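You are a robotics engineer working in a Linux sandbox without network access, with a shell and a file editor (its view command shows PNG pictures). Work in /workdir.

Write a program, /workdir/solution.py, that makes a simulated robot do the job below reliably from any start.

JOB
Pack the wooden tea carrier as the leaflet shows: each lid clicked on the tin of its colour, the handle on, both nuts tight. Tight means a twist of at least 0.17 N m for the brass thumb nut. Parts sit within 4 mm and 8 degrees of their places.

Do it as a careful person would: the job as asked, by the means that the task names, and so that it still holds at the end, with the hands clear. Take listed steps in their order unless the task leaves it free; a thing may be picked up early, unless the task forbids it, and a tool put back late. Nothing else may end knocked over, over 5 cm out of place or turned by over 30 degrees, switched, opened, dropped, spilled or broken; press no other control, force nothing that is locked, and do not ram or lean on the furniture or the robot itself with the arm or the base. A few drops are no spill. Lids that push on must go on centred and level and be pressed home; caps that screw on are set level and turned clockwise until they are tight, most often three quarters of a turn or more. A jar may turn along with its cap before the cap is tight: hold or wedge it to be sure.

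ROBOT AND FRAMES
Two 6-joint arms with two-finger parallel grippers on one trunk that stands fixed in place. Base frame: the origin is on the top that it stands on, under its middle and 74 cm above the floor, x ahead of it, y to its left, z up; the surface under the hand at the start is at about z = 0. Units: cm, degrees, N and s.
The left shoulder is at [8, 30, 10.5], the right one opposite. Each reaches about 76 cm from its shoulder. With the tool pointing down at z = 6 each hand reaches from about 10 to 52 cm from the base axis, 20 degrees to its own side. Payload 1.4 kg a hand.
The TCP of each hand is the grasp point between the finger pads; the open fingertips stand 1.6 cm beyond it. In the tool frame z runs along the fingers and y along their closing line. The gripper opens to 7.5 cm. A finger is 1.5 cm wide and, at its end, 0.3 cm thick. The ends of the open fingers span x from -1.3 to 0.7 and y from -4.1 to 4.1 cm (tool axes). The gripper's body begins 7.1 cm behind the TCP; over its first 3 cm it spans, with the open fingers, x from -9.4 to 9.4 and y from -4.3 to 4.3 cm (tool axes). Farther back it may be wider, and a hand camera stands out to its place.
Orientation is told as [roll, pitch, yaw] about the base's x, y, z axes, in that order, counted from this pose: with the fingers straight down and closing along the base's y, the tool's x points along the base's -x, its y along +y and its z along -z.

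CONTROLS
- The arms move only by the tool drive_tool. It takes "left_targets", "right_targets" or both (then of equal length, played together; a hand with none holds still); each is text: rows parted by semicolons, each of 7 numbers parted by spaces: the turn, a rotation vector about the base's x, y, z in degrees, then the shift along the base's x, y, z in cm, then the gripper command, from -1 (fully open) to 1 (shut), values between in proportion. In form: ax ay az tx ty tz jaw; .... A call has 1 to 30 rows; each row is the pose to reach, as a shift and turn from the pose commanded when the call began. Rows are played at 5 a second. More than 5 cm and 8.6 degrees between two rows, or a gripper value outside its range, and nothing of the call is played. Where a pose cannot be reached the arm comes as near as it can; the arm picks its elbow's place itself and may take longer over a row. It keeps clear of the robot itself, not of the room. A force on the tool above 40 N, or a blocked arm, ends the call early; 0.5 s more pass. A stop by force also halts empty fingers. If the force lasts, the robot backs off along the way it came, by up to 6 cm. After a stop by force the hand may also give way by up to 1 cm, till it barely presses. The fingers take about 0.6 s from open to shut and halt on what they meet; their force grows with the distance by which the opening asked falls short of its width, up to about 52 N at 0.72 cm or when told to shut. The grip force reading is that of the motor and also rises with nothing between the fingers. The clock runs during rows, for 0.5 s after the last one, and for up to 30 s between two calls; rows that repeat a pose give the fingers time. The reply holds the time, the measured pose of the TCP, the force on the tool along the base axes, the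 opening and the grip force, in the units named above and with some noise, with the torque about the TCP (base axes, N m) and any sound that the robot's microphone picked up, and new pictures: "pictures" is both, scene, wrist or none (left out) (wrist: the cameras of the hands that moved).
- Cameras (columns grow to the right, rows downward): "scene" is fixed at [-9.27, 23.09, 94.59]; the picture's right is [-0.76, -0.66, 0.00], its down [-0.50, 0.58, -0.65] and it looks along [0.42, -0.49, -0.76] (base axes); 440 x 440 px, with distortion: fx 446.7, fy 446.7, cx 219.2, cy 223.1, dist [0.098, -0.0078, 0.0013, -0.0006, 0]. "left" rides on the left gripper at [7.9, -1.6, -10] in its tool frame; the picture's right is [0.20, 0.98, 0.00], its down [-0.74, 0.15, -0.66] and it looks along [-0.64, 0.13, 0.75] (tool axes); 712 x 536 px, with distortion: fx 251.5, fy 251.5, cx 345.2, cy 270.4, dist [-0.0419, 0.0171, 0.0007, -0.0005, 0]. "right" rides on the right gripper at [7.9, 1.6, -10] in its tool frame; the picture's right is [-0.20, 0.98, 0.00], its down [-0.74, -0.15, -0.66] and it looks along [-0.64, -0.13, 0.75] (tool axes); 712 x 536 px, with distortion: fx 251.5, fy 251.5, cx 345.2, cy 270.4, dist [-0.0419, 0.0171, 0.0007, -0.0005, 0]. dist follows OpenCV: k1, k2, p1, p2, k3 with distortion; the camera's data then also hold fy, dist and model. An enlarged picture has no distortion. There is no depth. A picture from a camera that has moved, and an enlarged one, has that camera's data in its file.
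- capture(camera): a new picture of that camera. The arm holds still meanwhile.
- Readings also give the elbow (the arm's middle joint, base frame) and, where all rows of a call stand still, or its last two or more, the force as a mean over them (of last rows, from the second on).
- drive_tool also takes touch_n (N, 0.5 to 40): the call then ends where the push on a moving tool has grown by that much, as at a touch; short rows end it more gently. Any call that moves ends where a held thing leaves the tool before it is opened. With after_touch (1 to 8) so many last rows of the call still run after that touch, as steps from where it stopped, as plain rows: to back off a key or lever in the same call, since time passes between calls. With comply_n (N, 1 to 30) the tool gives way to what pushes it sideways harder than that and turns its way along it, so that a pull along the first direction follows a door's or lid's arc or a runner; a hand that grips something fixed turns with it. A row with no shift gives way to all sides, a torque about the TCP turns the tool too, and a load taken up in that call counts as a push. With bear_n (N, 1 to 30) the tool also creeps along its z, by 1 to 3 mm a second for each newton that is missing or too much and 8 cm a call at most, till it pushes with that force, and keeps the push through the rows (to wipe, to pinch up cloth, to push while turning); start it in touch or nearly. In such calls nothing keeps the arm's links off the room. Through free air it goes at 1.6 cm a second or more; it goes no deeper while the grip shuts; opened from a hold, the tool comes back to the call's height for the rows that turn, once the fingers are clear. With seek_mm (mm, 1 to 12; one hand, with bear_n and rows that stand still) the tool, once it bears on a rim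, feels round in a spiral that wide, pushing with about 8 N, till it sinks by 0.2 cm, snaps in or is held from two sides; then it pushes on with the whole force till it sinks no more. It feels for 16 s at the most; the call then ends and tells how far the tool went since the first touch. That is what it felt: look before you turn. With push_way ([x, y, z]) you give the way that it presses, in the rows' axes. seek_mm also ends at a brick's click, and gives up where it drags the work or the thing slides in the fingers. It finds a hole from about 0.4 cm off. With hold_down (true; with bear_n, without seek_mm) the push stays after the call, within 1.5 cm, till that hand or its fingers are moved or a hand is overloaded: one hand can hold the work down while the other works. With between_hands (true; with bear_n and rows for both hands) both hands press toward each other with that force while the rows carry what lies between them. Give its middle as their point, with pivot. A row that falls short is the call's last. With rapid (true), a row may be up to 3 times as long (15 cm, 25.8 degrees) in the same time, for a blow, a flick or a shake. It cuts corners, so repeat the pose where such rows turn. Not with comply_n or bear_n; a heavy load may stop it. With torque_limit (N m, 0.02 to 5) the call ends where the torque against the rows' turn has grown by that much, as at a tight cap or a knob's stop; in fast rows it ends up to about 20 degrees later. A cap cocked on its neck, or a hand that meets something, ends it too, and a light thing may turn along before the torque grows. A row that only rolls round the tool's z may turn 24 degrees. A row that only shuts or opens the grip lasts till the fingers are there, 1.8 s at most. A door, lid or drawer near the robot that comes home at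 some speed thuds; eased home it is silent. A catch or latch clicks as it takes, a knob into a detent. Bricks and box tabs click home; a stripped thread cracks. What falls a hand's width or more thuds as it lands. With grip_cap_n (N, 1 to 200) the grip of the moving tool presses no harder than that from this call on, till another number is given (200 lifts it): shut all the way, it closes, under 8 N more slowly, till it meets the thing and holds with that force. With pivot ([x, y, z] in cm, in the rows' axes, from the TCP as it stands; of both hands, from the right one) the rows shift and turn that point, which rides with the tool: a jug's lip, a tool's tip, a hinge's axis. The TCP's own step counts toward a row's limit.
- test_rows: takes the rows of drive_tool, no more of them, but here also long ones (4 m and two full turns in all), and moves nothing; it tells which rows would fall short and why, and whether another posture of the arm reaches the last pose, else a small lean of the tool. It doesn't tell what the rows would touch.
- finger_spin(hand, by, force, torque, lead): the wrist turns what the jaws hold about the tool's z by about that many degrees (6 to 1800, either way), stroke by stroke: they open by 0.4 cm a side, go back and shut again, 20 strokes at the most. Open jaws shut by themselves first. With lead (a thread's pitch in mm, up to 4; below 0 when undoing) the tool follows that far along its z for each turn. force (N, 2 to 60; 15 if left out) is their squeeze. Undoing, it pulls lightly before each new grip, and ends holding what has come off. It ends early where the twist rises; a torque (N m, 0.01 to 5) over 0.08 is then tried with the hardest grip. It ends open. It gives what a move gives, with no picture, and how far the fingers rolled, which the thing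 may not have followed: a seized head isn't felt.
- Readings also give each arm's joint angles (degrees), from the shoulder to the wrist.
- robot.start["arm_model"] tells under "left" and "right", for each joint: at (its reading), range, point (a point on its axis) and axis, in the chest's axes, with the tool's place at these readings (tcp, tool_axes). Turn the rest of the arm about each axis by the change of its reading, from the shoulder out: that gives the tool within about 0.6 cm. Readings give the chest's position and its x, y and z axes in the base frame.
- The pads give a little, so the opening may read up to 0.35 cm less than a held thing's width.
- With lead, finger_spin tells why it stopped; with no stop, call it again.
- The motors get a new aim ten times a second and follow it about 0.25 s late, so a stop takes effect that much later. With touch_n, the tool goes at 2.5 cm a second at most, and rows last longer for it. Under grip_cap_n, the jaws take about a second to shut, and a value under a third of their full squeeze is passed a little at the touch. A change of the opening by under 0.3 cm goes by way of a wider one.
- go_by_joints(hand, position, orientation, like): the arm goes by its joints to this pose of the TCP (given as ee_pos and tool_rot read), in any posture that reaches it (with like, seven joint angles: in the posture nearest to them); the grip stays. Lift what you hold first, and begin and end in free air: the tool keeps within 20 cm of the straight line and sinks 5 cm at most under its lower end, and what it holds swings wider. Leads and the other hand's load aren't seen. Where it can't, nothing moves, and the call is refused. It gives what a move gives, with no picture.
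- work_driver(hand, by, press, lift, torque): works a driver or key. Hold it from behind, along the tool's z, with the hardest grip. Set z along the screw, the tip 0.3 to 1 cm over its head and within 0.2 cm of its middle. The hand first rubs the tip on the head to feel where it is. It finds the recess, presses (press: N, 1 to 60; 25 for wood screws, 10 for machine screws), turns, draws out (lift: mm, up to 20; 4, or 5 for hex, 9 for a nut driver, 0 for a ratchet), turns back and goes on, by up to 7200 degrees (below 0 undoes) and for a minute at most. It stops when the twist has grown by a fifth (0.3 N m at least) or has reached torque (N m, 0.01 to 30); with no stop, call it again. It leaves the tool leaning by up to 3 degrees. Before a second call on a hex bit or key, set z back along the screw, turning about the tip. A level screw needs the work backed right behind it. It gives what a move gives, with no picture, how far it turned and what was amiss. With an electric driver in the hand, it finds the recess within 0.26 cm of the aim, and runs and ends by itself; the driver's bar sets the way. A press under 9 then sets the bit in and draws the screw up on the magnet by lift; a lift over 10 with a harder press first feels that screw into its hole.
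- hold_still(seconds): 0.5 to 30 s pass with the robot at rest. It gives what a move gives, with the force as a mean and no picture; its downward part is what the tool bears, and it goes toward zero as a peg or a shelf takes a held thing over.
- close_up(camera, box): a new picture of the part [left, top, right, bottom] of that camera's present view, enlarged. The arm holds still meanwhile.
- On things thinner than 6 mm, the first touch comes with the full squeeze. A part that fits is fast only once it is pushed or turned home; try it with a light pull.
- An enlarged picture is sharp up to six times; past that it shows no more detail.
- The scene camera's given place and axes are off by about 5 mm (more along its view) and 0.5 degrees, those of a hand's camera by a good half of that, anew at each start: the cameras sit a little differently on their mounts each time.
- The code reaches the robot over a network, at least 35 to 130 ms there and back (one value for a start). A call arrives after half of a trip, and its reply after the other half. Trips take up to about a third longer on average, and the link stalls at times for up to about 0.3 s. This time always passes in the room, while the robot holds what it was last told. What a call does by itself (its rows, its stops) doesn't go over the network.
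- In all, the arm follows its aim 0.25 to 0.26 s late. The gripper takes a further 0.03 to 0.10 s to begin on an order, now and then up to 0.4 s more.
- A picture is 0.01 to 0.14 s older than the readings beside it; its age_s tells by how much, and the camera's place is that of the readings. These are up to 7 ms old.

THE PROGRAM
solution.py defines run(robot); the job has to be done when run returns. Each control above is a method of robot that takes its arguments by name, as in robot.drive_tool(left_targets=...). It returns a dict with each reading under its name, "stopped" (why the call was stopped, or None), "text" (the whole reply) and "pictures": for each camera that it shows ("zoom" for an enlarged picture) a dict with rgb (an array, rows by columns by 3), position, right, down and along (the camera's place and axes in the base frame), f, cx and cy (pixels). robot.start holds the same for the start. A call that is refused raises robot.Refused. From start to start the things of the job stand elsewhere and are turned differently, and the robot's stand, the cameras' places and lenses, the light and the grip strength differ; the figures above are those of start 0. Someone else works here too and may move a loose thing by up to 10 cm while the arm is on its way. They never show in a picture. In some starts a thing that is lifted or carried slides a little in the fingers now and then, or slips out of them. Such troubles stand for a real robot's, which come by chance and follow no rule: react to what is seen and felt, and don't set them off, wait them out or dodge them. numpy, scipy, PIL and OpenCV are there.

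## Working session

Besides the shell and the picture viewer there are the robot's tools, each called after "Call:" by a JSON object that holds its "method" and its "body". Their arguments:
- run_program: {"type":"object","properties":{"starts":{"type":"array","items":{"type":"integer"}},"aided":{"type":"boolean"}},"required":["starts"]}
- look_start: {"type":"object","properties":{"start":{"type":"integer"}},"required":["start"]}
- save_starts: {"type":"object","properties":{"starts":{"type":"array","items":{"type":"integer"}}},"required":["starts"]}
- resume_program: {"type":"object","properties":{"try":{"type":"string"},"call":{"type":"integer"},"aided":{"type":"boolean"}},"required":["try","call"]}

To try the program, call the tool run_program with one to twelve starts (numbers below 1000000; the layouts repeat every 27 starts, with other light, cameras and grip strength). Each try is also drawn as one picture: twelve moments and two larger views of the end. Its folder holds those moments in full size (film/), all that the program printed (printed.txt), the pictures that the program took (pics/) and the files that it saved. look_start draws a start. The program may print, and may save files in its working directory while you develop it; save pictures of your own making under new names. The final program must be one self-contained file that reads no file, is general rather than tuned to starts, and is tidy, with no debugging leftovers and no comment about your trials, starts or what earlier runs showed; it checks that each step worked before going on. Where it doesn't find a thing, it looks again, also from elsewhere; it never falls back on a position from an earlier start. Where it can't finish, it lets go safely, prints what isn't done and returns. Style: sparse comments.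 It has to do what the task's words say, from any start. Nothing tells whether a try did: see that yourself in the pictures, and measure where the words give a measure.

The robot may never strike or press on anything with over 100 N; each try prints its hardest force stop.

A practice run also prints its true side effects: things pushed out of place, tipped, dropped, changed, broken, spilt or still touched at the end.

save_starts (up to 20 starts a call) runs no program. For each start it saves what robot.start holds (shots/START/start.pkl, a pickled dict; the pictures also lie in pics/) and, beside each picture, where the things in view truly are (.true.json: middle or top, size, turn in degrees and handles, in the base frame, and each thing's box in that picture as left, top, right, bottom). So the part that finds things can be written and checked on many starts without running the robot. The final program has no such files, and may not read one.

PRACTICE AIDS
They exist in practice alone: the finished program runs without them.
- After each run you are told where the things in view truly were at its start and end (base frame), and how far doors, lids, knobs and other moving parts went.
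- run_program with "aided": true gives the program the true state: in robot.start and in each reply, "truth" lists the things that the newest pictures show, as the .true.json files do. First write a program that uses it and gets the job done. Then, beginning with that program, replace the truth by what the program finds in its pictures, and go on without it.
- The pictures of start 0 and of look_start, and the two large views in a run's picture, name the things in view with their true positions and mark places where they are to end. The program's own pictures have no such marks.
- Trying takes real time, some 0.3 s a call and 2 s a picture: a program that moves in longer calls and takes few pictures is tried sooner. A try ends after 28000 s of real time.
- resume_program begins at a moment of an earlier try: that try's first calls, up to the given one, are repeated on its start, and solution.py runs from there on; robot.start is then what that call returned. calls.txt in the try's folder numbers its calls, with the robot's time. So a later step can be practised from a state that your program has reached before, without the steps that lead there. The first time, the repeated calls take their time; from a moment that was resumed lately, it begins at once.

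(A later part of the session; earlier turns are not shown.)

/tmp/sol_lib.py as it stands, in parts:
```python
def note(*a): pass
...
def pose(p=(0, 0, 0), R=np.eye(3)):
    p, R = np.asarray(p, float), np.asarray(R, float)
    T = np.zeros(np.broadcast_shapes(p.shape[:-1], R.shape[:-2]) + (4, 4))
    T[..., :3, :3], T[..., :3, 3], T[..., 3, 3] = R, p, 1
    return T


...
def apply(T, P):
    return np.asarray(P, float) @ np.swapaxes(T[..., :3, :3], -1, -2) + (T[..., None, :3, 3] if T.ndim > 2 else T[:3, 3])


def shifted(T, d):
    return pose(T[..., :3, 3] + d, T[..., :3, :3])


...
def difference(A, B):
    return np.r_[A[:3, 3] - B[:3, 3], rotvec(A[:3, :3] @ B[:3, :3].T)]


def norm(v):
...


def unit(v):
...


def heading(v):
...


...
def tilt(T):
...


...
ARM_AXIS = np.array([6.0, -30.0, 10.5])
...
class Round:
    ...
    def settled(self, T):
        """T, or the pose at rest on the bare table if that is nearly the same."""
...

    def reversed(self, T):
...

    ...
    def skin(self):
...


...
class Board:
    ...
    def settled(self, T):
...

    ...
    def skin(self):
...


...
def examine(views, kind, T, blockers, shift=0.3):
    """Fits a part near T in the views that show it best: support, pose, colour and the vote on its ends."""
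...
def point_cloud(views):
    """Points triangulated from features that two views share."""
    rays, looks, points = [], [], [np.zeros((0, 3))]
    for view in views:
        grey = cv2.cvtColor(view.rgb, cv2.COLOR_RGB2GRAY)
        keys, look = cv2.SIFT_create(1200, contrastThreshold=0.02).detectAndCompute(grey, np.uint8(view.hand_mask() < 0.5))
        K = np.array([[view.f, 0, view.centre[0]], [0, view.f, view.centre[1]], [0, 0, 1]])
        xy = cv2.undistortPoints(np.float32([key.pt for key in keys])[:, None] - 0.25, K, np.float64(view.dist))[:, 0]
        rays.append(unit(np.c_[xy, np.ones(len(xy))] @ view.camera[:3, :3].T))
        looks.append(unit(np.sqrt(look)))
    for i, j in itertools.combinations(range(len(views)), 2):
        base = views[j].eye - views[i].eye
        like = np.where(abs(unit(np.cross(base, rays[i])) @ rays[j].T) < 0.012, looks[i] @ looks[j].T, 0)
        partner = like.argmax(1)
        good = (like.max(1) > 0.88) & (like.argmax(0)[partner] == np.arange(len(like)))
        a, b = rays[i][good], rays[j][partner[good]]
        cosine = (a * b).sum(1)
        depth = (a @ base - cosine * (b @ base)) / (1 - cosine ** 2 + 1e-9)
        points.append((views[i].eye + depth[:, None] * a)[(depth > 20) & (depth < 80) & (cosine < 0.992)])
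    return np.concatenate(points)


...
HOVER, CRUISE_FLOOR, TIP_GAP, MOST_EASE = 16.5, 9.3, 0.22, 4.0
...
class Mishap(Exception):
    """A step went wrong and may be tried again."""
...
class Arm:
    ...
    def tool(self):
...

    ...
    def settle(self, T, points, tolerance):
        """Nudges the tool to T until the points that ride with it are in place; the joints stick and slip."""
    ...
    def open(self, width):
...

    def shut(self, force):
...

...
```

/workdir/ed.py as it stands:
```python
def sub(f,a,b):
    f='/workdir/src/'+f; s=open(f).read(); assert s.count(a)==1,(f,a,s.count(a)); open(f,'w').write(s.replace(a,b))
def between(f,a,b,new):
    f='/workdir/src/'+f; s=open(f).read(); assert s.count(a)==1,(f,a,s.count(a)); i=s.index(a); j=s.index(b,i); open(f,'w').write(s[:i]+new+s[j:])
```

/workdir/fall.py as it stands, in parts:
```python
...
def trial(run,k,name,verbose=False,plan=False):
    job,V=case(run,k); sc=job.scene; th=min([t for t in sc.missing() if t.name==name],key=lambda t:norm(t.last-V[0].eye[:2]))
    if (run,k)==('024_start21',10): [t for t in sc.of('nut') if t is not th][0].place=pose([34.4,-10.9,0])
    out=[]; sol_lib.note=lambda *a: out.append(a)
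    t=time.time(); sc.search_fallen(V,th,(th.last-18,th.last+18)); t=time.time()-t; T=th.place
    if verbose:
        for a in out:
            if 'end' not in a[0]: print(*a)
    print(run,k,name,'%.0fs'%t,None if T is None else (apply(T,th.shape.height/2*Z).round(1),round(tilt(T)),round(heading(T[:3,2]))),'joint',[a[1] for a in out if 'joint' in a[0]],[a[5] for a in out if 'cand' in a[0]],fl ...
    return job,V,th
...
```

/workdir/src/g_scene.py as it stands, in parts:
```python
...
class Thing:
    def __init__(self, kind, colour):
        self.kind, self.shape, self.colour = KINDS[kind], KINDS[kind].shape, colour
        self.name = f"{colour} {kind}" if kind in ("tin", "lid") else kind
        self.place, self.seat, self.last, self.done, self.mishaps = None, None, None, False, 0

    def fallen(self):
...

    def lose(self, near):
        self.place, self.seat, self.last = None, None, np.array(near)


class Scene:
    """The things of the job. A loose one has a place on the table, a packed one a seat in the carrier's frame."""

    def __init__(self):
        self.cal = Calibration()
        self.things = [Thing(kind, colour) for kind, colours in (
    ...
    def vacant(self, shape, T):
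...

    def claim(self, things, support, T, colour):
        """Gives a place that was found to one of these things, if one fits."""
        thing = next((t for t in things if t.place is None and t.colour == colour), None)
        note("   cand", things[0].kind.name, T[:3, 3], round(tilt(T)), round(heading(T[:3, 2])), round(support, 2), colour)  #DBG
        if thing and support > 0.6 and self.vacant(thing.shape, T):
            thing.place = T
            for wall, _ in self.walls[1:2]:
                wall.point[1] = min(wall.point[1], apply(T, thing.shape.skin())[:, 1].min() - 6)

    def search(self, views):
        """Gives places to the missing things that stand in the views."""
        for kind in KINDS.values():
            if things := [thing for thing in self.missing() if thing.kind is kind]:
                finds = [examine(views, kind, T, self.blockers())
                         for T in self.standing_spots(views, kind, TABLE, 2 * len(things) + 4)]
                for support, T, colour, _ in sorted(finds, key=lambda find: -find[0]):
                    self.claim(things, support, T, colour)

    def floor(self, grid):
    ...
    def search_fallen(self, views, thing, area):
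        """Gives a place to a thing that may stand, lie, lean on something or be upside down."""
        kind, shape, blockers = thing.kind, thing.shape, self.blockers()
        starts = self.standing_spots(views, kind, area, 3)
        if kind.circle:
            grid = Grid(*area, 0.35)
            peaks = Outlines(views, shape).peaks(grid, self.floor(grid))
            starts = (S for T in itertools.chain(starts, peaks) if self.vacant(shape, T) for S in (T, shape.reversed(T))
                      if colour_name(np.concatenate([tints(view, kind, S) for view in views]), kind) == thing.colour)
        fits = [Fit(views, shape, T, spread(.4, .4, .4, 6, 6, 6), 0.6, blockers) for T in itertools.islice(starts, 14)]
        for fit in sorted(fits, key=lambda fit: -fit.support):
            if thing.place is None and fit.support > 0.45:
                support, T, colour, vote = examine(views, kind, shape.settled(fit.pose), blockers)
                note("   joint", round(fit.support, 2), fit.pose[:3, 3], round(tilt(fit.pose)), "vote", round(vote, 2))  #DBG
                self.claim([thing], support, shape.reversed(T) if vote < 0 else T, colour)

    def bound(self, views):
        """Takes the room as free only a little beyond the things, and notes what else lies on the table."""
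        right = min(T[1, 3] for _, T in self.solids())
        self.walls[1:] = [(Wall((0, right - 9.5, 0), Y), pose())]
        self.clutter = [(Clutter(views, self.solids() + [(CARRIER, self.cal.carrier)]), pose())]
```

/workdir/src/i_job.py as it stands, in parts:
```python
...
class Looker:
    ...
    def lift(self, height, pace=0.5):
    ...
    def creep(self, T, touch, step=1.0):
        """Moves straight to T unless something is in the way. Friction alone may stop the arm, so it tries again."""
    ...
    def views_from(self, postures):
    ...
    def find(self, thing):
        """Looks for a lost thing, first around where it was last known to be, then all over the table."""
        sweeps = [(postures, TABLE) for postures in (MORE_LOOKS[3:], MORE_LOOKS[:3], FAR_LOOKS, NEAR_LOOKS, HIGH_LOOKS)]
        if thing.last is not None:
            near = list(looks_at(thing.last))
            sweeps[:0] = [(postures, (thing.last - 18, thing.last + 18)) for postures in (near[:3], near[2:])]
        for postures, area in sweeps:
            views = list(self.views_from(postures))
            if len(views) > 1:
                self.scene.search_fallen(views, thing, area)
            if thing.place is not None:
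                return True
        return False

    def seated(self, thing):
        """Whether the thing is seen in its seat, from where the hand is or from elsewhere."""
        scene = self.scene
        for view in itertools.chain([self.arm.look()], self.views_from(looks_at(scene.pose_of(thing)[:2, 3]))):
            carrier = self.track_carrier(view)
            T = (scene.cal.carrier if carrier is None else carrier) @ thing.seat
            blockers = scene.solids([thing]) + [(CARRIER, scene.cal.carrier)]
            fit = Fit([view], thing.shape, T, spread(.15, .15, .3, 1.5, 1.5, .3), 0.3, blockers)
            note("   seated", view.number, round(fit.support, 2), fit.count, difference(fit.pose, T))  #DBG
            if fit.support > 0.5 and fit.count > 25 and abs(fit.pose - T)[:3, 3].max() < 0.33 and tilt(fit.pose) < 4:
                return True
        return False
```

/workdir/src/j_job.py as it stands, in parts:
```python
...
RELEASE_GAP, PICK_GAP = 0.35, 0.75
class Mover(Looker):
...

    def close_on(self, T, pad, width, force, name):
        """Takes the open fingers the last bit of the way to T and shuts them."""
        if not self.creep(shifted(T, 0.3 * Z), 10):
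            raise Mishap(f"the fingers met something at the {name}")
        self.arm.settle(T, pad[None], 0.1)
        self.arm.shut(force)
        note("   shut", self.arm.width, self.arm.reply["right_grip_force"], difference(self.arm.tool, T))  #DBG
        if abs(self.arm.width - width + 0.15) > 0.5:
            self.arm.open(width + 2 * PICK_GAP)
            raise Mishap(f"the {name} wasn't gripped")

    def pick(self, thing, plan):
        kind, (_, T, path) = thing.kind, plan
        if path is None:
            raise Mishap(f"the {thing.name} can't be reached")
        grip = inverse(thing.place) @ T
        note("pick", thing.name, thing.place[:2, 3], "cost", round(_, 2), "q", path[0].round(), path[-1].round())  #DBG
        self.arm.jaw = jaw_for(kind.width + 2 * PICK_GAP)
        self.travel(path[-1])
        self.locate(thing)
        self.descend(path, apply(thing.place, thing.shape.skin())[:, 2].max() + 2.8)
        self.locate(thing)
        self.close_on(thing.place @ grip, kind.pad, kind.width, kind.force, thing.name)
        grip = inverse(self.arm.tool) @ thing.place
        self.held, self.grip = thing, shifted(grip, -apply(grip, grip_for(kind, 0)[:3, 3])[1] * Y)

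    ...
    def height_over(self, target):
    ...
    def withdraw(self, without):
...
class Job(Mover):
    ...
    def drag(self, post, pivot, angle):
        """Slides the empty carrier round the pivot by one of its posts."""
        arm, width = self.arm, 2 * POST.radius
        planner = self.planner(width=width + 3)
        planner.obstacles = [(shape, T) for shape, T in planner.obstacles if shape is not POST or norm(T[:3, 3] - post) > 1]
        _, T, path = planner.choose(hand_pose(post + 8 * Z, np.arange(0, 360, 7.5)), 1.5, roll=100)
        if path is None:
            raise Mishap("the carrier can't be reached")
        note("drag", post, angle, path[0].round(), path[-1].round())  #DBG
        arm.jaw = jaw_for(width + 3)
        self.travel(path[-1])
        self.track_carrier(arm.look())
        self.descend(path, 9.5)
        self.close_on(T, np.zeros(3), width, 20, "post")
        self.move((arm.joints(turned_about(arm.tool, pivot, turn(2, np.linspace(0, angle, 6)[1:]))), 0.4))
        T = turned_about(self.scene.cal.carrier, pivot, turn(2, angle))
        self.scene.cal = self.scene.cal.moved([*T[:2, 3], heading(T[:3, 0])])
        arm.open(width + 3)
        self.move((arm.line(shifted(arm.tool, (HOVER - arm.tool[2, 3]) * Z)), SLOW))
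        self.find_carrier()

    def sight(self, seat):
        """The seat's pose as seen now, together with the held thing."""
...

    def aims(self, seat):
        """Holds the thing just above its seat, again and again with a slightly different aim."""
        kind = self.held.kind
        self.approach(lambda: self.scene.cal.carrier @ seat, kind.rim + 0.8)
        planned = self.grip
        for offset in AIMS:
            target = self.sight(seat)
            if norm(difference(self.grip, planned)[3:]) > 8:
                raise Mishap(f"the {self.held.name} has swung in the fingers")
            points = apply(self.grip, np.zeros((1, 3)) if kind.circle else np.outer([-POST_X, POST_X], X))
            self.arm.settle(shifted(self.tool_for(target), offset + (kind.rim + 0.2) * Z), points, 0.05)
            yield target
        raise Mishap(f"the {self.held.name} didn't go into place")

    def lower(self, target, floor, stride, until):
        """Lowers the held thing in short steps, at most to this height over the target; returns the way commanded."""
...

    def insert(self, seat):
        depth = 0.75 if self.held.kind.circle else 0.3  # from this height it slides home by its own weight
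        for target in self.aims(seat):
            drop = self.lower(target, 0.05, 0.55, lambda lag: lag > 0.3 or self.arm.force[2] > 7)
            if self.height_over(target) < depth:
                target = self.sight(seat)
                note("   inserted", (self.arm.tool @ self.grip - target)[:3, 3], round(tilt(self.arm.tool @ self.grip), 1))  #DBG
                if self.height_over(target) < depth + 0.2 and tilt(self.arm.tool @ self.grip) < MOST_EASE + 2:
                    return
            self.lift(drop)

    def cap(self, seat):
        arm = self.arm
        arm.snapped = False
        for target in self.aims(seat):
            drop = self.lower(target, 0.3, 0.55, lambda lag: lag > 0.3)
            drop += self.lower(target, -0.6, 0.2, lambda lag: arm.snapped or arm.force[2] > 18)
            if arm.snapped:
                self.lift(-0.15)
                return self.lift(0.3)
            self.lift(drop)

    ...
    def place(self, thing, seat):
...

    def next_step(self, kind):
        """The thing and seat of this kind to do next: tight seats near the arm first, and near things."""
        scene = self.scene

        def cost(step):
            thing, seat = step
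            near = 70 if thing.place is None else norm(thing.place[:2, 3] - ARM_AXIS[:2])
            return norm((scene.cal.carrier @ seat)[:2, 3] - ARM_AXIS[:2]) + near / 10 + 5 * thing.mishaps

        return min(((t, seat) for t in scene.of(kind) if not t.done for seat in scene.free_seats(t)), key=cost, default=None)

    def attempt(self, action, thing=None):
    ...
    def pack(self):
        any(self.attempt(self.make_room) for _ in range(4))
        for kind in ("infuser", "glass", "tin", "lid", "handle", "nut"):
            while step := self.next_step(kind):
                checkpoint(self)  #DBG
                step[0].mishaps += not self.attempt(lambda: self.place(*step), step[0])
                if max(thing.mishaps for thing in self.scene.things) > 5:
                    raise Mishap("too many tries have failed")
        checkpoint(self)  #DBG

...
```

```bash
cd /workdir && cp -r src src_v2 && cat > e1.py <<'EOF'
from ed import *
# scene
sub('g_scene.py','''        self.place, self.seat, self.last, self.done, self.mishaps = None, None, None, False, 0
''','''        self.place, self.seat, self.last, self.done, self.mishaps, self.doubts = None, None, None, False, 0, []
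''')
sub('g_scene.py','''        self.place, self.seat, self.last = None, None, np.array(near)
''','''        self.place, self.seat, self.last = None, None, np.array(near)

    def doubt(self):
        """A fallen thing that can't be gripped may have been seen wrongly, so it is looked for again."""
        if self.fallen():
            self.doubts.append(self.place[:2, 3])
            self.lose(self.last)
''')
between('g_scene.py','''    def claim(self''','''    def search(self''','''    def plausible(self, thing, support, T, colour):
        note("   cand", thing.kind.name, T[:3, 3], round(tilt(T)), round(heading(T[:3, 2])), round(support, 2), colour)  #DBG
        return support > 0.6 and colour == thing.colour and self.vacant(thing.shape, T)

    def found(self, thing, T):
        thing.place = T
        for wall, _ in self.walls[1:2]:
            wall.point[1] = min(wall.point[1], apply(T, thing.shape.skin())[:, 1].min() - 6)

''')
sub('g_scene.py','''                    self.claim(things, support, T, colour)
''','''                    if thing := next((t for t in things if t.place is None and self.plausible(t, support, T, colour)), None):
                        self.found(thing, T)
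''')
sub('g_scene.py','''        """Gives a place to a thing that may stand, lie, lean on something or be upside down."""''',
'''        """Merits and poses for a thing that may stand, lie, lean on something or be upside down."""''')
between('g_scene.py','''        for fit in sorted(fits, key''','''    def bound(self''','''        for fit in sorted((fit for fit in fits if fit.support > 0.45), key=lambda fit: -fit.support)[:7]:
            rest = shape.settled(fit.pose)
            support, T, colour, vote = examine(views, kind, rest, blockers)
            doubts = (rest is fit.pose) / 2 + sum(norm(spot - T[:2, 3]) < shape.reach for spot in thing.doubts)
            merit = (support + fit.support * fit.expected / (fit.expected + 60)) / 2 - 0.1 * doubts
            note("   joint", round(merit, 2), round(fit.support, 2), fit.pose[:3, 3], round(tilt(fit.pose)), "vote", round(vote, 2))  #DBG
            if self.plausible(thing, support, T, colour):
                yield merit, shape.reversed(T) if vote < 0 else T

''')
between('i_job.py','''        for postures, area in sweeps:''','''    def seated(self''','''        best = (0.35, None)
        for postures, area in sweeps:
            if best[0] < 0.58 and len(views := list(self.views_from(postures))) > 1:
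                best = max([best, *self.scene.search_fallen(views, thing, area)], key=lambda find: find[0])
        if best[1] is not None:
            self.scene.found(thing, best[1])
        return best[1] is not None

''')
between('j_job.py','''    def close_on(self''','''    def pick(self''','''    def close_on(self, T, pad, width, force):
        """Takes the open fingers the last bit of the way to T and shuts them; tells whether they hold that width."""
        if not self.creep(shifted(T, 0.3 * Z), 10):
            return False
        self.arm.settle(T, pad[None], 0.1)
        self.arm.shut(force)
        note("   shut", self.arm.width, self.arm.reply["right_grip_force"], difference(self.arm.tool, T))  #DBG
        if abs(self.arm.width - width + 0.15) > 0.5:
            self.arm.open(width + 2 * PICK_GAP)
            return False
        return True

''')
sub('j_job.py','''        if path is None:
            raise Mishap(f"the {thing.name} can't be reached")
''','''        if path is None:
            thing.doubt()
            raise Mishap(f"the {thing.name} can't be reached")
''')
sub('j_job.py','''        self.close_on(thing.place @ grip, kind.pad, kind.width, kind.force, thing.name)
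''','''        if not self.close_on(thing.place @ grip, kind.pad, kind.width, kind.force):
            self.withdraw([thing])
            thing.doubt()
            raise Mishap(f"the {thing.name} wasn't gripped")
''')
sub('j_job.py','''        self.close_on(T, np.zeros(3), width, 20, "post")
''','''        if not self.close_on(T, np.zeros(3), width, 20):
            raise Mishap("the post wasn't gripped")
''')
sub('j_job.py','''    def aims(self, seat):''','''    def aims(self, seat, bias=0):''')
sub('j_job.py','''offset + (kind.rim + 0.2) * Z), points, 0.05)''','''offset + bias + (kind.rim + 0.2) * Z), points, 0.05)''')
between('j_job.py','''    def insert(self''','''    def cap(self''','''    def insert(self, seat):
        """Lowers the thing into its seat. Where it catches, it pushes the hand the way to aim next."""
        arm, bias = self.arm, np.zeros(3)
        depth = 0.5 if self.held.kind.circle else 0.3  # from this height it slides home by its own weight
        for target in self.aims(seat, bias):
            start = arm.tool[:2, 3]
            drop = self.lower(target, 0.05, 0.4, lambda lag: lag > 0.3 or arm.force[2] > 7 or norm(arm.tool[:2, 3] - start) > 0.25)
            if norm(arm.tool[:2, 3] - start) > 0.2:
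                bias[:2] += 0.1 * unit(arm.tool[:2, 3] - start)
            if self.height_over(target) < depth:
                target = self.sight(seat)
                note("   inserted", (arm.tool @ self.grip - target)[:3, 3], round(tilt(arm.tool @ self.grip), 1))  #DBG
                if self.height_over(target) < depth + 0.15 and tilt(arm.tool @ self.grip) < MOST_EASE + 2:
                    return
            self.lift(drop)

''')
between('j_job.py','''    def next_step(self''','''        return min(((t, seat)''','''    def next_step(self, kind):
        """The thing and seat of this kind to do next: what has fallen first, then tight seats near the arm, and near things."""
        scene = self.scene

        def cost(step):
            thing, seat = step
            astray = thing.place is None or thing.place[2, 3] > 0.3
            near = -12 if astray else norm(thing.place[:2, 3] - ARM_AXIS[:2]) / 10
            return norm((scene.cal.carrier @ seat)[:2, 3] - ARM_AXIS[:2]) + near + 5 * thing.mishaps

''')
sub('j_job.py','''thing.mishaps for thing in self.scene.things) > 5:''','''thing.mishaps for thing in self.scene.things) > 6:''')
EOF
python3 e1.py && cat build.py && cat dbg.py 2>/dev/null | head -80; ls
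```

```text
import glob, sys, pickle, zlib, base64
src = "".join(open(f).read() for f in sorted(glob.glob("/workdir/src/*.py")))
args = sys.argv[1:]
if args[:1] == ["final"]:
    src = "".join(l for l in src.splitlines(True) if "#DBG" not in l)
else:
    if args[:1] == ["resume"]:
        c = pickle.load(open(args[1] + "/ckpt.pkl", "rb"))[int(args[2])]; args = args[3:]
        print("resume at call", c["call"], "done", c["done"])
        src += "\n\nimport zlib, base64, pickle\nSAVED = pickle.loads(zlib.decompress(base64.b64decode(%r)))\n" % base64.b64encode(zlib.compress(pickle.dumps(c)))
        src += "\n\ndef run(robot):\n    job = restore(robot, SAVED)\n    job.pack()\n    job.retire()\n"
    for f in args:
        src += "\n\n" + open(f).read()
    src += open("/workdir/devtail.py").read()
compile(src, "solution.py", "exec")
open("/workdir/solution.py", "w").write(src)

import ast, builtins, dis, types, collections
code = compile(src, "solution.py", "exec"); ns = {"__name__": "x"}; exec(code, ns); used = collections.Counter()
def walk(c):
    for i in dis.get_instructions(c):
        if i.opname in ("LOAD_GLOBAL", "LOAD_NAME"): used[i.argval] += 1
        if i.opname == "LOAD_GLOBAL" and i.argval not in ns and not hasattr(builtins, i.argval): print("UNDEFINED", i.argval, c.co_name)
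    for k in c.co_consts:
        if isinstance(k, types.CodeType): walk(k)
walk(code)
tree = ast.parse(src); known = {n.name for n in ast.walk(tree) if isinstance(n, ast.FunctionDef)}
known |= {n.attr for n in ast.walk(tree) if isinstance(n, ast.Attribute) and isinstance(n.ctx, ast.Store)}
known |= {n.id for n in ast.walk(tree) if isinstance(n, ast.Name) and isinstance(n.ctx, ast.Store)}
for n in ast.walk(tree):
    if isinstance(n, ast.Attribute) and n.attr not in known:
        base = n.value.id if isinstance(n.value, ast.Name) else n.value.attr if isinstance(n.value, ast.Attribute) else ""
        if base in ("self", "arm", "scene", "kind", "thing", "cal", "view", "planner", "job", "held"): print("UNKNOWN", base, n.attr, n.lineno)
if args[:1] == ["final"]:
    attrs = {n.attr for n in ast.walk(tree) if isinstance(n, ast.Attribute) and isinstance(n.ctx, ast.Load)}
    print("unused:", [k for k in ns if not used[k] and not k.startswith("__") and k != "run"],
          [n.name for c in tree.body if isinstance(c, ast.ClassDef) for n in c.body if isinstance(n, ast.FunctionDef) and n.name not in attrs and n.name[0] != "_"])
base0.py
build.py
carfit.pkl
crop.py
dev.py
devtail.py
e1.py
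ed.py
exp1.py
exp2.py
exp3.py
exp4.py
exp5.py
exp6.py
exp7.py
exp8.py
fall.py
ins.py
ins2.py
kin.py
kin2.py
lay.py
lg.py
mont.py
nt.sh
off.py
pics
prof.py
runs
shots
solution.py
src
src_old
src_v1
src_v2
st.py
start0
sv.py
t1.py
t10.py
t11.py
t12.py
t13.py
t14.py
t15.py
t16.py
t17.py
t18.py
t19.py
t2.py
t20.py
t21.py
t22.py
t23.py
t24.py
t25.py
t26.py
t27.py
t28.py
t29.py
t3.py
t30.py
t31.py
t32.py
t33.py
t34.py
t35.py
t36.py
t37.py
t38.py
t39.py
t4.py
t40.py
t41.py
t42.py
t43.py
t5.py
t6.py
t7.py
t8.py
t9.py
v
vis0.py
```

```bash
cd /workdir && python3 - <<'EOF'
from ed import *
sub('j_job.py','''            self.withdraw([thing])
            thing.doubt()
''','''            thing.doubt()
''')
s=open('fall.py').read()
s=s.replace("t=time.time(); sc.search_fallen(V,th,(th.last-18,th.last+18)); t=time.time()-t; T=th.place",
"t=time.time(); F=sorted(sc.search_fallen(V,th,(th.last-18,th.last+18)),key=lambda f:-f[0]); t=time.time()-t; T=F[0][1] if F else None")
s=s.replace("'joint',[a[1] for a in out if 'joint' in a[0]],[a[5] for a in out if 'cand' in a[0]]","' '.join('%.2f'%f[0] for f in F)")
open('fall.py','w').write(s)
EOF
cat devtail.py | head -120; cat dev.py | head -30; python3 build.py
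```

```text
# ================================================================ dev only
import pickle, time, traceback
np.set_printoptions(precision=2, suppress=True, linewidth=200)
_T0 = time.process_time()
_OUT = []


def note(*a):
    _OUT.append(" ".join(str(x) for x in a))


_CKPT, _BASE = [], [0]


def checkpoint(job):
    sc = job.scene
    _CKPT.append(dict(call=_BASE[0] + len(job.arm.robot.log) - 1, state=sc.cal.state.copy(), cov=sc.cal.cov.copy(), mount=job.arm.mount,
        things=[{k: v for k, v in vars(t).items() if k not in ("kind", "shape")} for t in sc.things],
        walls=[(w.point, w.normal) for w, _ in sc.walls[:2]], leaf=dict(vars(sc.walls[0][0]), foot=vars(sc.walls[0][0].foot)), gap=np.uint8(np.clip(sc.clutter[0][0].gap * 20, 0, 255)), jaw=job.arm.jaw,
        held=job.held and sc.things.index(job.held), grip=job.grip, done=sum(t.done for t in sc.things)))
    note("CHECKPOINT", len(_CKPT) - 1, "call", _CKPT[-1]["call"], "done", _CKPT[-1]["done"])


def restore(robot, c):
    job = Job.__new__(Job); sc = job.scene = Scene(); arm = job.arm = Arm.__new__(Arm)
    sc.cal.state, sc.cal.cov = c["state"], c["cov"]
    for t, d in zip(sc.things, c["things"]): vars(t).update(d)
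    sc.walls = [(Wall(*w), pose()) for w in c["walls"]]
    if "leaf" in c:
        lf = Leaflets.__new__(Leaflets); vars(lf).update(c["leaf"], foot=Wall(**c["leaf"]["foot"])); sc.walls[0] = (lf, pose())
    cl = Clutter.__new__(Clutter); cl.grid, cl.gap = Grid(*TABLE, 0.4), np.float32(c["gap"]) / 20; sc.clutter = [(cl, pose())]
    job.held, job.grip = (None if c["held"] is None else sc.things[c["held"]]), c["grip"]
    arm.robot, arm.scene, arm.mount, arm.jaw, arm.snapped = robot, sc, c["mount"], c["jaw"], False
    arm.take(robot.hold_still(seconds=0.5)); _BASE[0] = c["call"]
    robot.log[0]["mount"] = c["mount"]
    return job


class Recorder:
    def __init__(self, robot):
        self.robot, self.log, self.start, self.Refused = robot, [], robot.start, robot.Refused
        self.shots = 0
        self.keep(robot.start, "start", {})

    def keep(self, rep, name, kw):
        e = {k: v for k, v in rep.items() if k != "pictures"}
        e["pictures"] = {c: {k: v for k, v in d.items() if k != "rgb"} for c, d in (rep.get("pictures") or {}).items()}
        for c, d in (rep.get("pictures") or {}).items():
            if c in ("right", "zoom"):
                d["number"] = "#%d" % self.shots
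                self.shots += 1
        e.update(call=len(self.log), name=name, kw=kw)
        self.log.append(e)
        lines = [l for l in rep.get("text", "").split("\n") if not l.startswith(("left_", "right_", "time_s", "chest", "right joints"))]
        if lines and name not in ("start", "capture", "close_up", "test_rows") or rep.get("stopped"):
            note("   >> call", e["call"], name, "t", rep.get("time_s"), rep.get("right_ee_pos"), rep.get("right_force"), "|", " / ".join(lines).replace("the force on the tool changed by as much as was asked; the commanded pose now lies on the row's line, as far along as the tool got", "TOUCH"))
        return rep

    def __getattr__(self, name):
        return lambda **kw: self.keep(getattr(self.robot, name)(**kw), name, kw)


_run = run


def run(robot):
    rec = Recorder(robot)
    try:
        _run(rec)
    except BaseException:
        note(traceback.format_exc())
        print(traceback.format_exc()[-200:])
    finally:
        pickle.dump(_CKPT, open("ckpt.pkl", "wb"))
        pickle.dump(rec.log, open("log.pkl", "wb"))
        open("notes.txt", "w").write("\n".join(_OUT) + "\n")
        print("calls", len(rec.log), "shots", rec.shots, "cpu", round(time.process_time() - _T0))
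import glob, json, pickle, sys, os, time
import numpy as np, cv2
np.set_printoptions(precision=3,suppress=True,linewidth=170)
SRC="def note(*a): pass\ndef checkpoint(*a): pass\n"+"".join(open(f).read() for f in sorted(glob.glob("/workdir/src/*.py")))
open('/tmp/sol_lib.py','w').write(SRC); sys.path.insert(0,'/tmp')
from sol_lib import *
from mont import mont
def picture(path):
    d=json.load(open(path+'.json')); d['rgb']=cv2.imread(path+'.png')[...,::-1]; return d
def load_run(run,zoom=False,only=None):
    L=pickle.load(open(run+'/log.pkl','rb'))
    if 'mount' in L[0]: mount=L[0]['mount']
    else:
        m=L[0]['arm_model']['right']
        tool=pose(np.array(m['tcp'])+L[0]['chest position'],np.array(m['tool_axes']).T)
        mount=inverse(tool)@camera_pose(L[0]['pictures']['right'])
    fr=iter(sorted(glob.glob(run+'/pics/*_right.json'))); fz=iter(sorted(glob.glob(run+'/pics/*_zoom.json'))); V=[]; w=7.5
    for e in L:
        w=e.get('right_grip_width',w)
        for key,it in (('right',fr),('zoom',fz)):
            if key in e['pictures']:
                f=next(it)[:-5]
                if key=='zoom' and (not zoom or e['kw']['camera']!='right'): continue
                if only is not None and len(V) not in only: V.append(None); continue
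                v=View(picture(f),mount,w); v.name=os.path.basename(f); v.entry=e; V.append(v)
    return L,V
def truth(L):
    T={}
    for e in L:
        for t in e.get('truth',[]): T.setdefault((t['name'],round(t['centre'][0]/3) if 'glass' in t['name'] or 'nut' in t['name'] else 0,round(t['centre'][1]/3) if 'glass' in t['name'] or 'nut' in t['name'] else 0),t)
```

```bash
cd /workdir && (python3 fall.py 0 1 2 3 4 5 6 7 8 9 10 > v/c1.txt 2>&1 &) ; python3 fall.py 11 12 13 14 15 16 17 18 19 20 21 > v/c2.txt 2>&1; sleep 5; cat v/c1.txt v/c2.txt | sed 's/np.float64//g; s/array//' | cut -c1-140
```

```text
024_start2 1 glass 13s (([ 26.1, -66.9,   2.1]), 86, -91) 0.80
024_start2 3 blue tin 10s (([ 18.2, -55.6,   2.4]), 90, -81) 0.74 0.61
024_start2 4 green tin 9s (([ 13.9, -78. ,   2.4]), 90, -77) 0.75 0.60
024_start2 5 infuser 11s (([ 48. , -10.6,   1.3]), 90, 70) 0.64 0.45
024_start2 6 green lid 11s (([ 10.7, -60.6,   0.6]), 180, 166) 0.70 0.68 0.65
024_start2 7 red lid 10s (([ 45.7, -46.1,   0.6]), 0, 0) 0.85 0.84 0.66 0.65
024_start2 9 nut 8s (([35.6, -6.5,  1.2]), 90, -137) 0.61 0.59
024_start2 10 nut 10s (([ 34.8, -61.6,   0.7]), 0, -100) 0.83 0.83 0.76 0.75
024_start21 1 glass 10s (([ 35.4, -52.2,   2.1]), 86, -61) 0.80
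024_start21 3 blue tin 8s (([ 29. , -48.9,   2.4]), 90, -20) 0.77 0.60
024_start21 4 red tin 8s (([ 35.2, -77.2,   2.4]), 90, 97) 0.79 0.72 0.58 0.51 0.47
024_start21 5 infuser 10s (([ 46.7, -18.4,   1.3]), 90, 25) 0.80
024_start21 7 yellow lid 11s (([ 37.9, -29.4,   0.6]), 180, 97) 0.70 0.69
024_start21 8 blue lid 9s (([ 39.6, -29.2,   1.4]), 24, 6) 0.74 0.60
024_start21 9 nut 9s (([ 34.3, -11. ,   0.7]), 0, -44) 0.81 0.80 0.76 0.76 0.60
024_start21 10 nut 10s (([ 34.8, -16.3,   0.7]), 180, -13) 0.83 0.82 0.72 0.71
023_start58 8 red tin 9s (([ 12.8, -70.6,   2.8]), 0, 0) 0.84 0.84 0.62 0.62
023_start58 12 yellow tin 11s (([ 10.9, -61.1,   2.4]), 90, -143) 0.76 0.63
023_start66 10 red tin 12s None 
025_start55 1 infuser 10s (([ 41.8, -48.2,   1.3]), 90, -159) 0.70
025_start55 3 glass 11s (([ 43.6, -43.8,   2.1]), 86, -15) 0.76 0.54 0.51
025_start55 5 glass 11s (([35.7, -7.2,  2.8]), 76, -141) 0.76
```

Call:
{"method": "run_program", "body": {"starts": [102,103,104,105,106,107]}}

```text
start 102: the program ran to its end; ended at 1457 s after 750 calls; force stops 0; side effects: none; picture: runs/029_start102/film.png
truly, at the start (base frame, cm): wooden tea carrier middle [22.1, -25.0, 6.5], turned -89.0 degrees; tea glass middle [53.3, -13.2, 3.8], turned 56.0 degrees; tea glass middle [44.1, -14.0, 3.8], turned -135.0 degrees; tea glass middle [32.4, -50.7, 3.8], turned -130.0 degrees; tea glass middle [54.4, -25.3, 3.8], turned -113.0 degrees; tea glass middle [45.2, -2.1, 3.8], turned 58.0 degrees; tea glass middle [54.9, -38.5, 3.8], turned 62.0 degrees; red tin middle [28.4, -62.6, 2.9], turned -76.0 degrees; blue tin middle [19.2, -50.8, 2.9], turned 13.0 degrees; green tin middle [39.1, -64.2, 2.9], turned 118.0 degrees; yellow tin middle [52.6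, -54.6, 2.9], turned -43.0 degrees; tea infuser middle [35.2, -22.7, 3.9], turned 75.0 degrees; wooden handle bar middle [26.9, -3.9, 0.7], turned -2.0 degrees; red lid middle [46.4, -42.5, 0.6], turned 107.0 degrees; blue lid middle [35.7, -14.9, 0.6], turned 160.0 degrees; green lid middle [2.2, -51.7, 0.6], turned -23.0 degrees
truly, at the end (base frame, cm): wooden tea carrier middle [23.3, -24.7, 6.5], turned -87.0 degrees; tea glass middle [26.9, -12.1, 4.6], turned -135.0 degrees; tea glass middle [19.0, -18.9, 4.6], turned -94.0 degrees; tea glass middle [19.2, -25.0, 4.6], turned -74.0 degrees; tea glass middle [27.4, -24.5, 4.6], turned -35.0 degrees; tea glass middle [18.6, -12.4, 4.6], turned 136.0 degrees; tea glass middle [27.0, -18.3, 4.6], turned -31.0 degrees; red tin middle [19.5, -31.2, 3.7], turned -43.0 degrees; blue tin middle [27.7, -30.8, 3.7], turned 166.0 degrees; green tin middle [19.9, -37.2, 3.7], turned -14.0 degrees; yellow tin middle [28.1, -36.8, 3.7], turned 50.0 degrees; tea infuser middle [23.1, -21.5, 4.7], turned 56.0 degrees; wooden handle bar middle [23.3, -24.8, 11.4], turned 93.0 degrees; red lid middle [19.5, -31.2, 6.4], turned 73.0 degrees; blue lid middle [27.7, -30.8, 6.4], turned -137.0 degrees; green lid middle [19.9, -37.2, 6.4], turned -20.0 degrees
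the carrier is packed
calls 751 shots 150 cpu 224

start 103: the program ran to its end; ended at 1470 s after 759 calls; force stops 0; side effects: none; picture: runs/029_start103/film.png
truly, at the start (base frame, cm): wooden tea carrier middle [22.9, -25.6, 6.5], turned -81.0 degrees; tea glass middle [38.2, -16.0, 3.8], turned 14.0 degrees; tea glass middle [45.4, -5.9, 3.8], turned -157.0 degrees; tea glass middle [53.7, -48.3, 3.8], turned 86.0 degrees; tea glass middle [51.5, -20.5, 3.8], turned -5.0 degrees; tea glass middle [52.6, -33.0, 3.8], turned 21.0 degrees; tea glass middle [54.0, -5.6, 3.8], turned 17.0 degrees; red tin middle [15.3, -52.7, 2.9], turned -144.0 degrees; blue tin middle [38.1, -28.3, 2.9], turned 116.0 degrees; green tin middle [41.8, -40.9, 2.9], turned 47.0 degrees; yellow tin middle [7.4, -60.3, 2.9], turned 103.0 degrees; tea infuser middle [46.3, -32.5, 3.9], turned -17.0 degrees; wooden handle bar middle [26.5, -4.6, 0.7], turned -1.0 degrees; red lid middle [26.3, -66.5, 0.6], turned -35.0 degrees; blue lid middle [38.0, -54.4, 0.6], turned 127.0 degrees; green lid middle [37.4, -68.4, 0.6], turned -125.0 degrees
truly, at the end (base frame, cm): wooden tea carrier middle [22.9, -25.8, 6.5], turned -81.0 degrees; tea glass middle [18.9, -26.2, 4.6], turned 15.0 degrees; tea glass middle [17.8, -20.2, 4.6], turned -125.0 degrees; tea glass middle [26.0, -19.0, 4.6], turned 58.0 degrees; tea glass middle [16.8, -14.1, 4.6], turned -19.0 degrees; tea glass middle [26.8, -25.1, 4.6], turned -106.0 degrees; tea glass middle [24.9, -12.9, 4.6], turned 26.0 degrees; red tin middle [19.8, -32.5, 3.7], turned 22.0 degrees; blue tin middle [27.8, -31.2, 3.7], turned -152.0 degrees; green tin middle [20.8, -38.6, 3.7], turned -19.0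 degrees; yellow tin middle [28.9, -37.3, 3.7], turned 149.0 degrees; tea infuser middle [22.3, -22.6, 4.7], turned -45.0 degrees; wooden handle bar middle [22.8, -25.7, 11.4], turned 99.0 degrees; red lid middle [19.8, -32.5, 6.4], turned 11.0 degrees; blue lid middle [27.8, -31.2, 6.4], turned -97.0 degrees; green lid middle [20.8, -38.6, 6.4], turned 87.0 degrees
the glass isn't where it was
the carrier is packed
calls 760 shots 154 cpu 240

start 104: the program ran to its end; ended at 1415 s after 688 calls; force stops 0; side effects: none; picture: runs/029_start104/film.png
truly, at the start (base frame, cm): wooden tea carrier middle [26.8, -28.9, 6.5], turned -91.0 degrees; tea glass middle [40.8, -31.8, 3.8], turned -25.0 degrees; tea glass middle [50.7, -7.5, 3.8], turned -30.0 degrees; tea glass middle [28.5, -4.2, 3.8], turned -59.0 degrees; tea glass middle [54.2, -21.6, 3.8], turned -103.0 degrees; tea glass middle [42.9, -42.7, 3.8], turned -92.0 degrees; tea glass middle [53.2, -42.9, 3.8], turned -7.0 degrees; red tin middle [17.5, -67.9, 2.9], turned 162.0 degrees; blue tin middle [26.2, -55.3, 2.9], turned -110.0 degrees; green tin middle [8.6, -42.8, 2.9], turned -133.0 degrees; yellow tin middle [9.6, -65.4, 2.9], turned 148.0 degrees; tea infuser middle [53.4, -34.7, 3.9], turned -43.0 degrees; wooden handle bar middle [33.5, -10.0, 0.7], turned 0.0 degrees; red lid middle [54.4, -64.3, 0.6], turned 161.0 degrees; blue lid middle [45.3, -54.6, 0.6], turned -17.0 degrees; green lid middle [37.2, -68.2, 0.6], turned -84.0 degrees
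truly, at the end (base frame, cm): wooden tea carrier middle [26.9, -28.9, 6.5], turned -92.0 degrees; tea glass middle [23.1, -22.6, 4.6], turned 34.0 degrees; tea glass middle [31.4, -16.8, 4.6], turned 119.0 degrees; tea glass middle [22.8, -28.9, 4.6], turned -91.0 degrees; tea glass middle [31.3, -22.9, 4.6], turned 136.0 degrees; tea glass middle [23.3, -16.5, 4.6], turned 34.0 degrees; tea glass middle [30.9, -29.1, 4.6], turned -129.0 degrees; red tin middle [22.7, -35.1, 3.7], turned -103.0 degrees; blue tin middle [30.9, -35.3, 3.7], turned 30.0 degrees; green tin middle [22.5, -41.1, 3.7], turned -127.0 degrees; yellow tin middle [30.6, -41.4, 3.7], turned -172.0 degrees; tea infuser middle [26.9, -25.7, 4.7], turned -145.0 degrees; wooden handle bar middle [27.0, -29.0, 11.4], turned 88.0 degrees; red lid middle [22.7, -35.1, 6.4], turned 122.0 degrees; blue lid middle [30.9, -35.3, 6.4], turned 131.0 degrees; green lid middle [22.5, -41.1, 6.4], turned 139.0 degrees
the carrier is packed
calls 689 shots 148 cpu 211

start 105: the program ran to its end; ended at 1447 s after 762 calls; force stops 0; side effects: none; picture: runs/029_start105/film.png
truly, at the start (base frame, cm): wooden tea carrier middle [22.8, -35.0, 6.5], turned -90.0 degrees; tea glass middle [50.9, -9.5, 3.8], turned -153.0 degrees; tea glass middle [35.5, -27.4, 3.8], turned 165.0 degrees; tea glass middle [51.0, -34.1, 3.8], turned -21.0 degrees; tea glass middle [47.9, -26.4, 3.8], turned -11.0 degrees; tea glass middle [48.3, -49.9, 3.8], turned 101.0 degrees; tea glass middle [51.1, -42.2, 3.8], turned 74.0 degrees; red tin middle [6.5, -55.2, 2.9], turned -89.0 degrees; blue tin middle [23.7, -58.1, 2.9], turned 178.0 degrees; green tin middle [38.4, -59.1, 2.9], turned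 -132.0 degrees; yellow tin middle [11.7, -73.2, 2.9], turned -99.0 degrees; tea infuser middle [42.4, -43.7, 3.9], turned 56.0 degrees; wooden handle bar middle [31.4, -15.2, 0.7], turned -2.0 degrees; red lid middle [38.5, -35.6, 0.6], turned 35.0 degrees; blue lid middle [43.6, -71.1, 0.6], turned 71.0 degrees; green lid middle [27.8, -75.8, 0.6], turned -83.0 degrees
truly, at the end (base frame, cm): wooden tea carrier middle [22.8, -35.2, 6.5], turned -90.0 degrees; tea glass middle [27.0, -22.8, 4.6], turned 12.0 degrees; tea glass middle [18.9, -29.0, 4.6], turned -144.0 degrees; tea glass middle [18.9, -22.7, 4.6], turned -14.0 degrees; tea glass middle [18.7, -35.1, 4.6], turned 161.0 degrees; tea glass middle [26.9, -35.3, 4.6], turned -177.0 degrees; tea glass middle [27.1, -29.0, 4.6], turned -144.0 degrees; red tin middle [18.6, -41.4, 3.7], turned -54.0 degrees; blue tin middle [26.9, -41.4, 3.7], turned 111.0 degrees; green tin middle [18.6, -47.5, 3.7], turned -140.0 degrees; yellow tin middle [26.9, -47.6, 3.7], turned -122.0 degrees; tea infuser middle [22.8, -32.0, 4.7], turned 70.0 degrees; wooden handle bar middle [22.9, -35.1, 11.4], turned -90.0 degrees; red lid middle [18.6, -41.4, 6.4], turned 34.0 degrees; blue lid middle [26.9, -41.4, 6.4], turned -4.0 degrees; green lid middle [18.6, -47.5, 6.4], turned -8.0 degrees
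the carrier is packed
calls 763 shots 145 cpu 230

start 106: the program ran to its end; ended at 1512 s after 791 calls; force stops 0; side effects: none; picture: runs/029_start106/film.png
truly, at the start (base frame, cm): wooden tea carrier middle [22.7, -34.0, 6.5], turned -93.0 degrees; tea glass middle [35.8, -21.5, 3.8], turned -91.0 degrees; tea glass middle [38.6, -9.0, 3.8], turned 76.0 degrees; tea glass middle [45.5, -24.1, 3.8], turned 14.0 degrees; tea glass middle [49.2, -11.5, 3.8], turned 29.0 degrees; tea glass middle [41.4, -37.8, 3.8], turned -50.0 degrees; tea glass middle [52.5, -32.4, 3.8], turned 38.0 degrees; red tin middle [45.3, -62.3, 2.9], turned 86.0 degrees; blue tin middle [5.3, -46.3, 2.9], turned 24.0 degrees; green tin middle [30.7, -60.4, 2.9], turned 47.0 degrees; yellow tin middle [15.3, -57.9, 2.9], turned -50.0 degrees; tea infuser middle [34.0, -32.3, 3.9], turned -164.0 degrees; wooden handle bar middle [28.5, -15.0, 0.7], turned 0.0 degrees; red lid middle [31.5, -71.0, 0.6], turned -167.0 degrees; blue lid middle [46.6, -51.3, 0.6], turned 0.0 degrees; green lid middle [48.1, -74.4, 0.6], turned -110.0 degrees
truly, at the end (base frame, cm): wooden tea carrier middle [23.1, -34.2, 6.5], turned -94.0 degrees; tea glass middle [19.5, -27.8, 4.6], turned -50.0 degrees; tea glass middle [19.8, -21.7, 4.6], turned 133.0 degrees; tea glass middle [27.6, -28.2, 4.6], turned -35.0 degrees; tea glass middle [28.0, -22.0, 4.6], turned 62.0 degrees; tea glass middle [19.0, -34.0, 4.6], turned -166.0 degrees; tea glass middle [27.2, -34.5, 4.6], turned -11.0 degrees; red tin middle [18.6, -40.0, 3.7], turned 67.0 degrees; blue tin middle [26.6, -40.6, 3.7], turned -138.0 degrees; green tin middle [18.2, -46.2, 3.7], turned -2.0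 degrees; yellow tin middle [26.3, -46.9, 3.7], turned -32.0 degrees; tea infuser middle [23.2, -31.0, 4.7], turned 132.0 degrees; wooden handle bar middle [23.1, -34.2, 11.4], turned -94.0 degrees; red lid middle [18.6, -40.0, 6.4], turned -171.0 degrees; blue lid middle [26.6, -40.6, 6.4], turned 34.0 degrees; green lid middle [18.2, -46.2, 6.4], turned -145.0 degrees
the carrier is packed
calls 792 shots 152 cpu 249

start 107: the program ran to its end; ended at 1394 s after 712 calls; force stops 0; side effects: none; picture: runs/029_start107/film.png
truly, at the start (base frame, cm): wooden tea carrier middle [24.0, -35.5, 6.5], turned -90.0 degrees; tea glass middle [11.4, -40.6, 3.8], turned 129.0 degrees; tea glass middle [37.6, -27.7, 3.8], turned -1.0 degrees; tea glass middle [41.3, -37.2, 3.8], turned 23.0 degrees; tea glass middle [53.1, -22.7, 3.8], turned 68.0 degrees; tea glass middle [43.4, -13.3, 3.8], turned -93.0 degrees; tea glass middle [53.2, -52.9, 3.8], turned -104.0 degrees; red tin middle [21.6, -68.5, 2.9], turned -37.0 degrees; blue tin middle [5.1, -49.3, 2.9], turned 164.0 degrees; green tin middle [36.2, -45.7, 2.9], turned -151.0 degrees; yellow tin middle [1.7, -59.9, 2.9], turned -149.0 degrees; tea infuser middle [49.5, -38.7, 3.9], turned 107.0 degrees; wooden handle bar middle [28.1, -14.8, 0.7], turned -10.0 degrees; red lid middle [35.5, -74.8, 0.6], turned 172.0 degrees; blue lid middle [45.5, -51.6, 0.6], turned 163.0 degrees; green lid middle [55.7, -67.7, 0.6], turned 123.0 degrees
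truly, at the end (base frame, cm): wooden tea carrier middle [24.2, -35.7, 6.5], turned -91.0 degrees; tea glass middle [20.2, -29.4, 4.6], turned -164.0 degrees; tea glass middle [20.0, -35.7, 4.6], turned -133.0 degrees; tea glass middle [20.2, -23.2, 4.6], turned 135.0 degrees; tea glass middle [28.4, -35.8, 4.6], turned -114.0 degrees; tea glass middle [28.4, -29.5, 4.6], turned -147.0 degrees; tea glass middle [28.4, -23.2, 4.6], turned -41.0 degrees; red tin middle [20.1, -41.9, 3.7], turned -22.0 degrees; blue tin middle [28.2, -41.9, 3.7], turned -17.0 degrees; green tin middle [20.0, -48.0, 3.7], turned 134.0 degrees; yellow tin middle [28.2, -48.1, 3.7], turned -97.0 degrees; tea infuser middle [24.2, -32.5, 4.7], turned 16.0 degrees; wooden handle bar middle [24.2, -35.7, 11.4], turned -91.0 degrees; red lid middle [20.1, -41.9, 6.4], turned -159.0 degrees; blue lid middle [28.2, -41.9, 6.4], turned -39.0 degrees; green lid middle [20.0, -48.0, 6.4], turned 22.0 degrees
the carrier is packed
calls 713 shots 148 cpu 229
```

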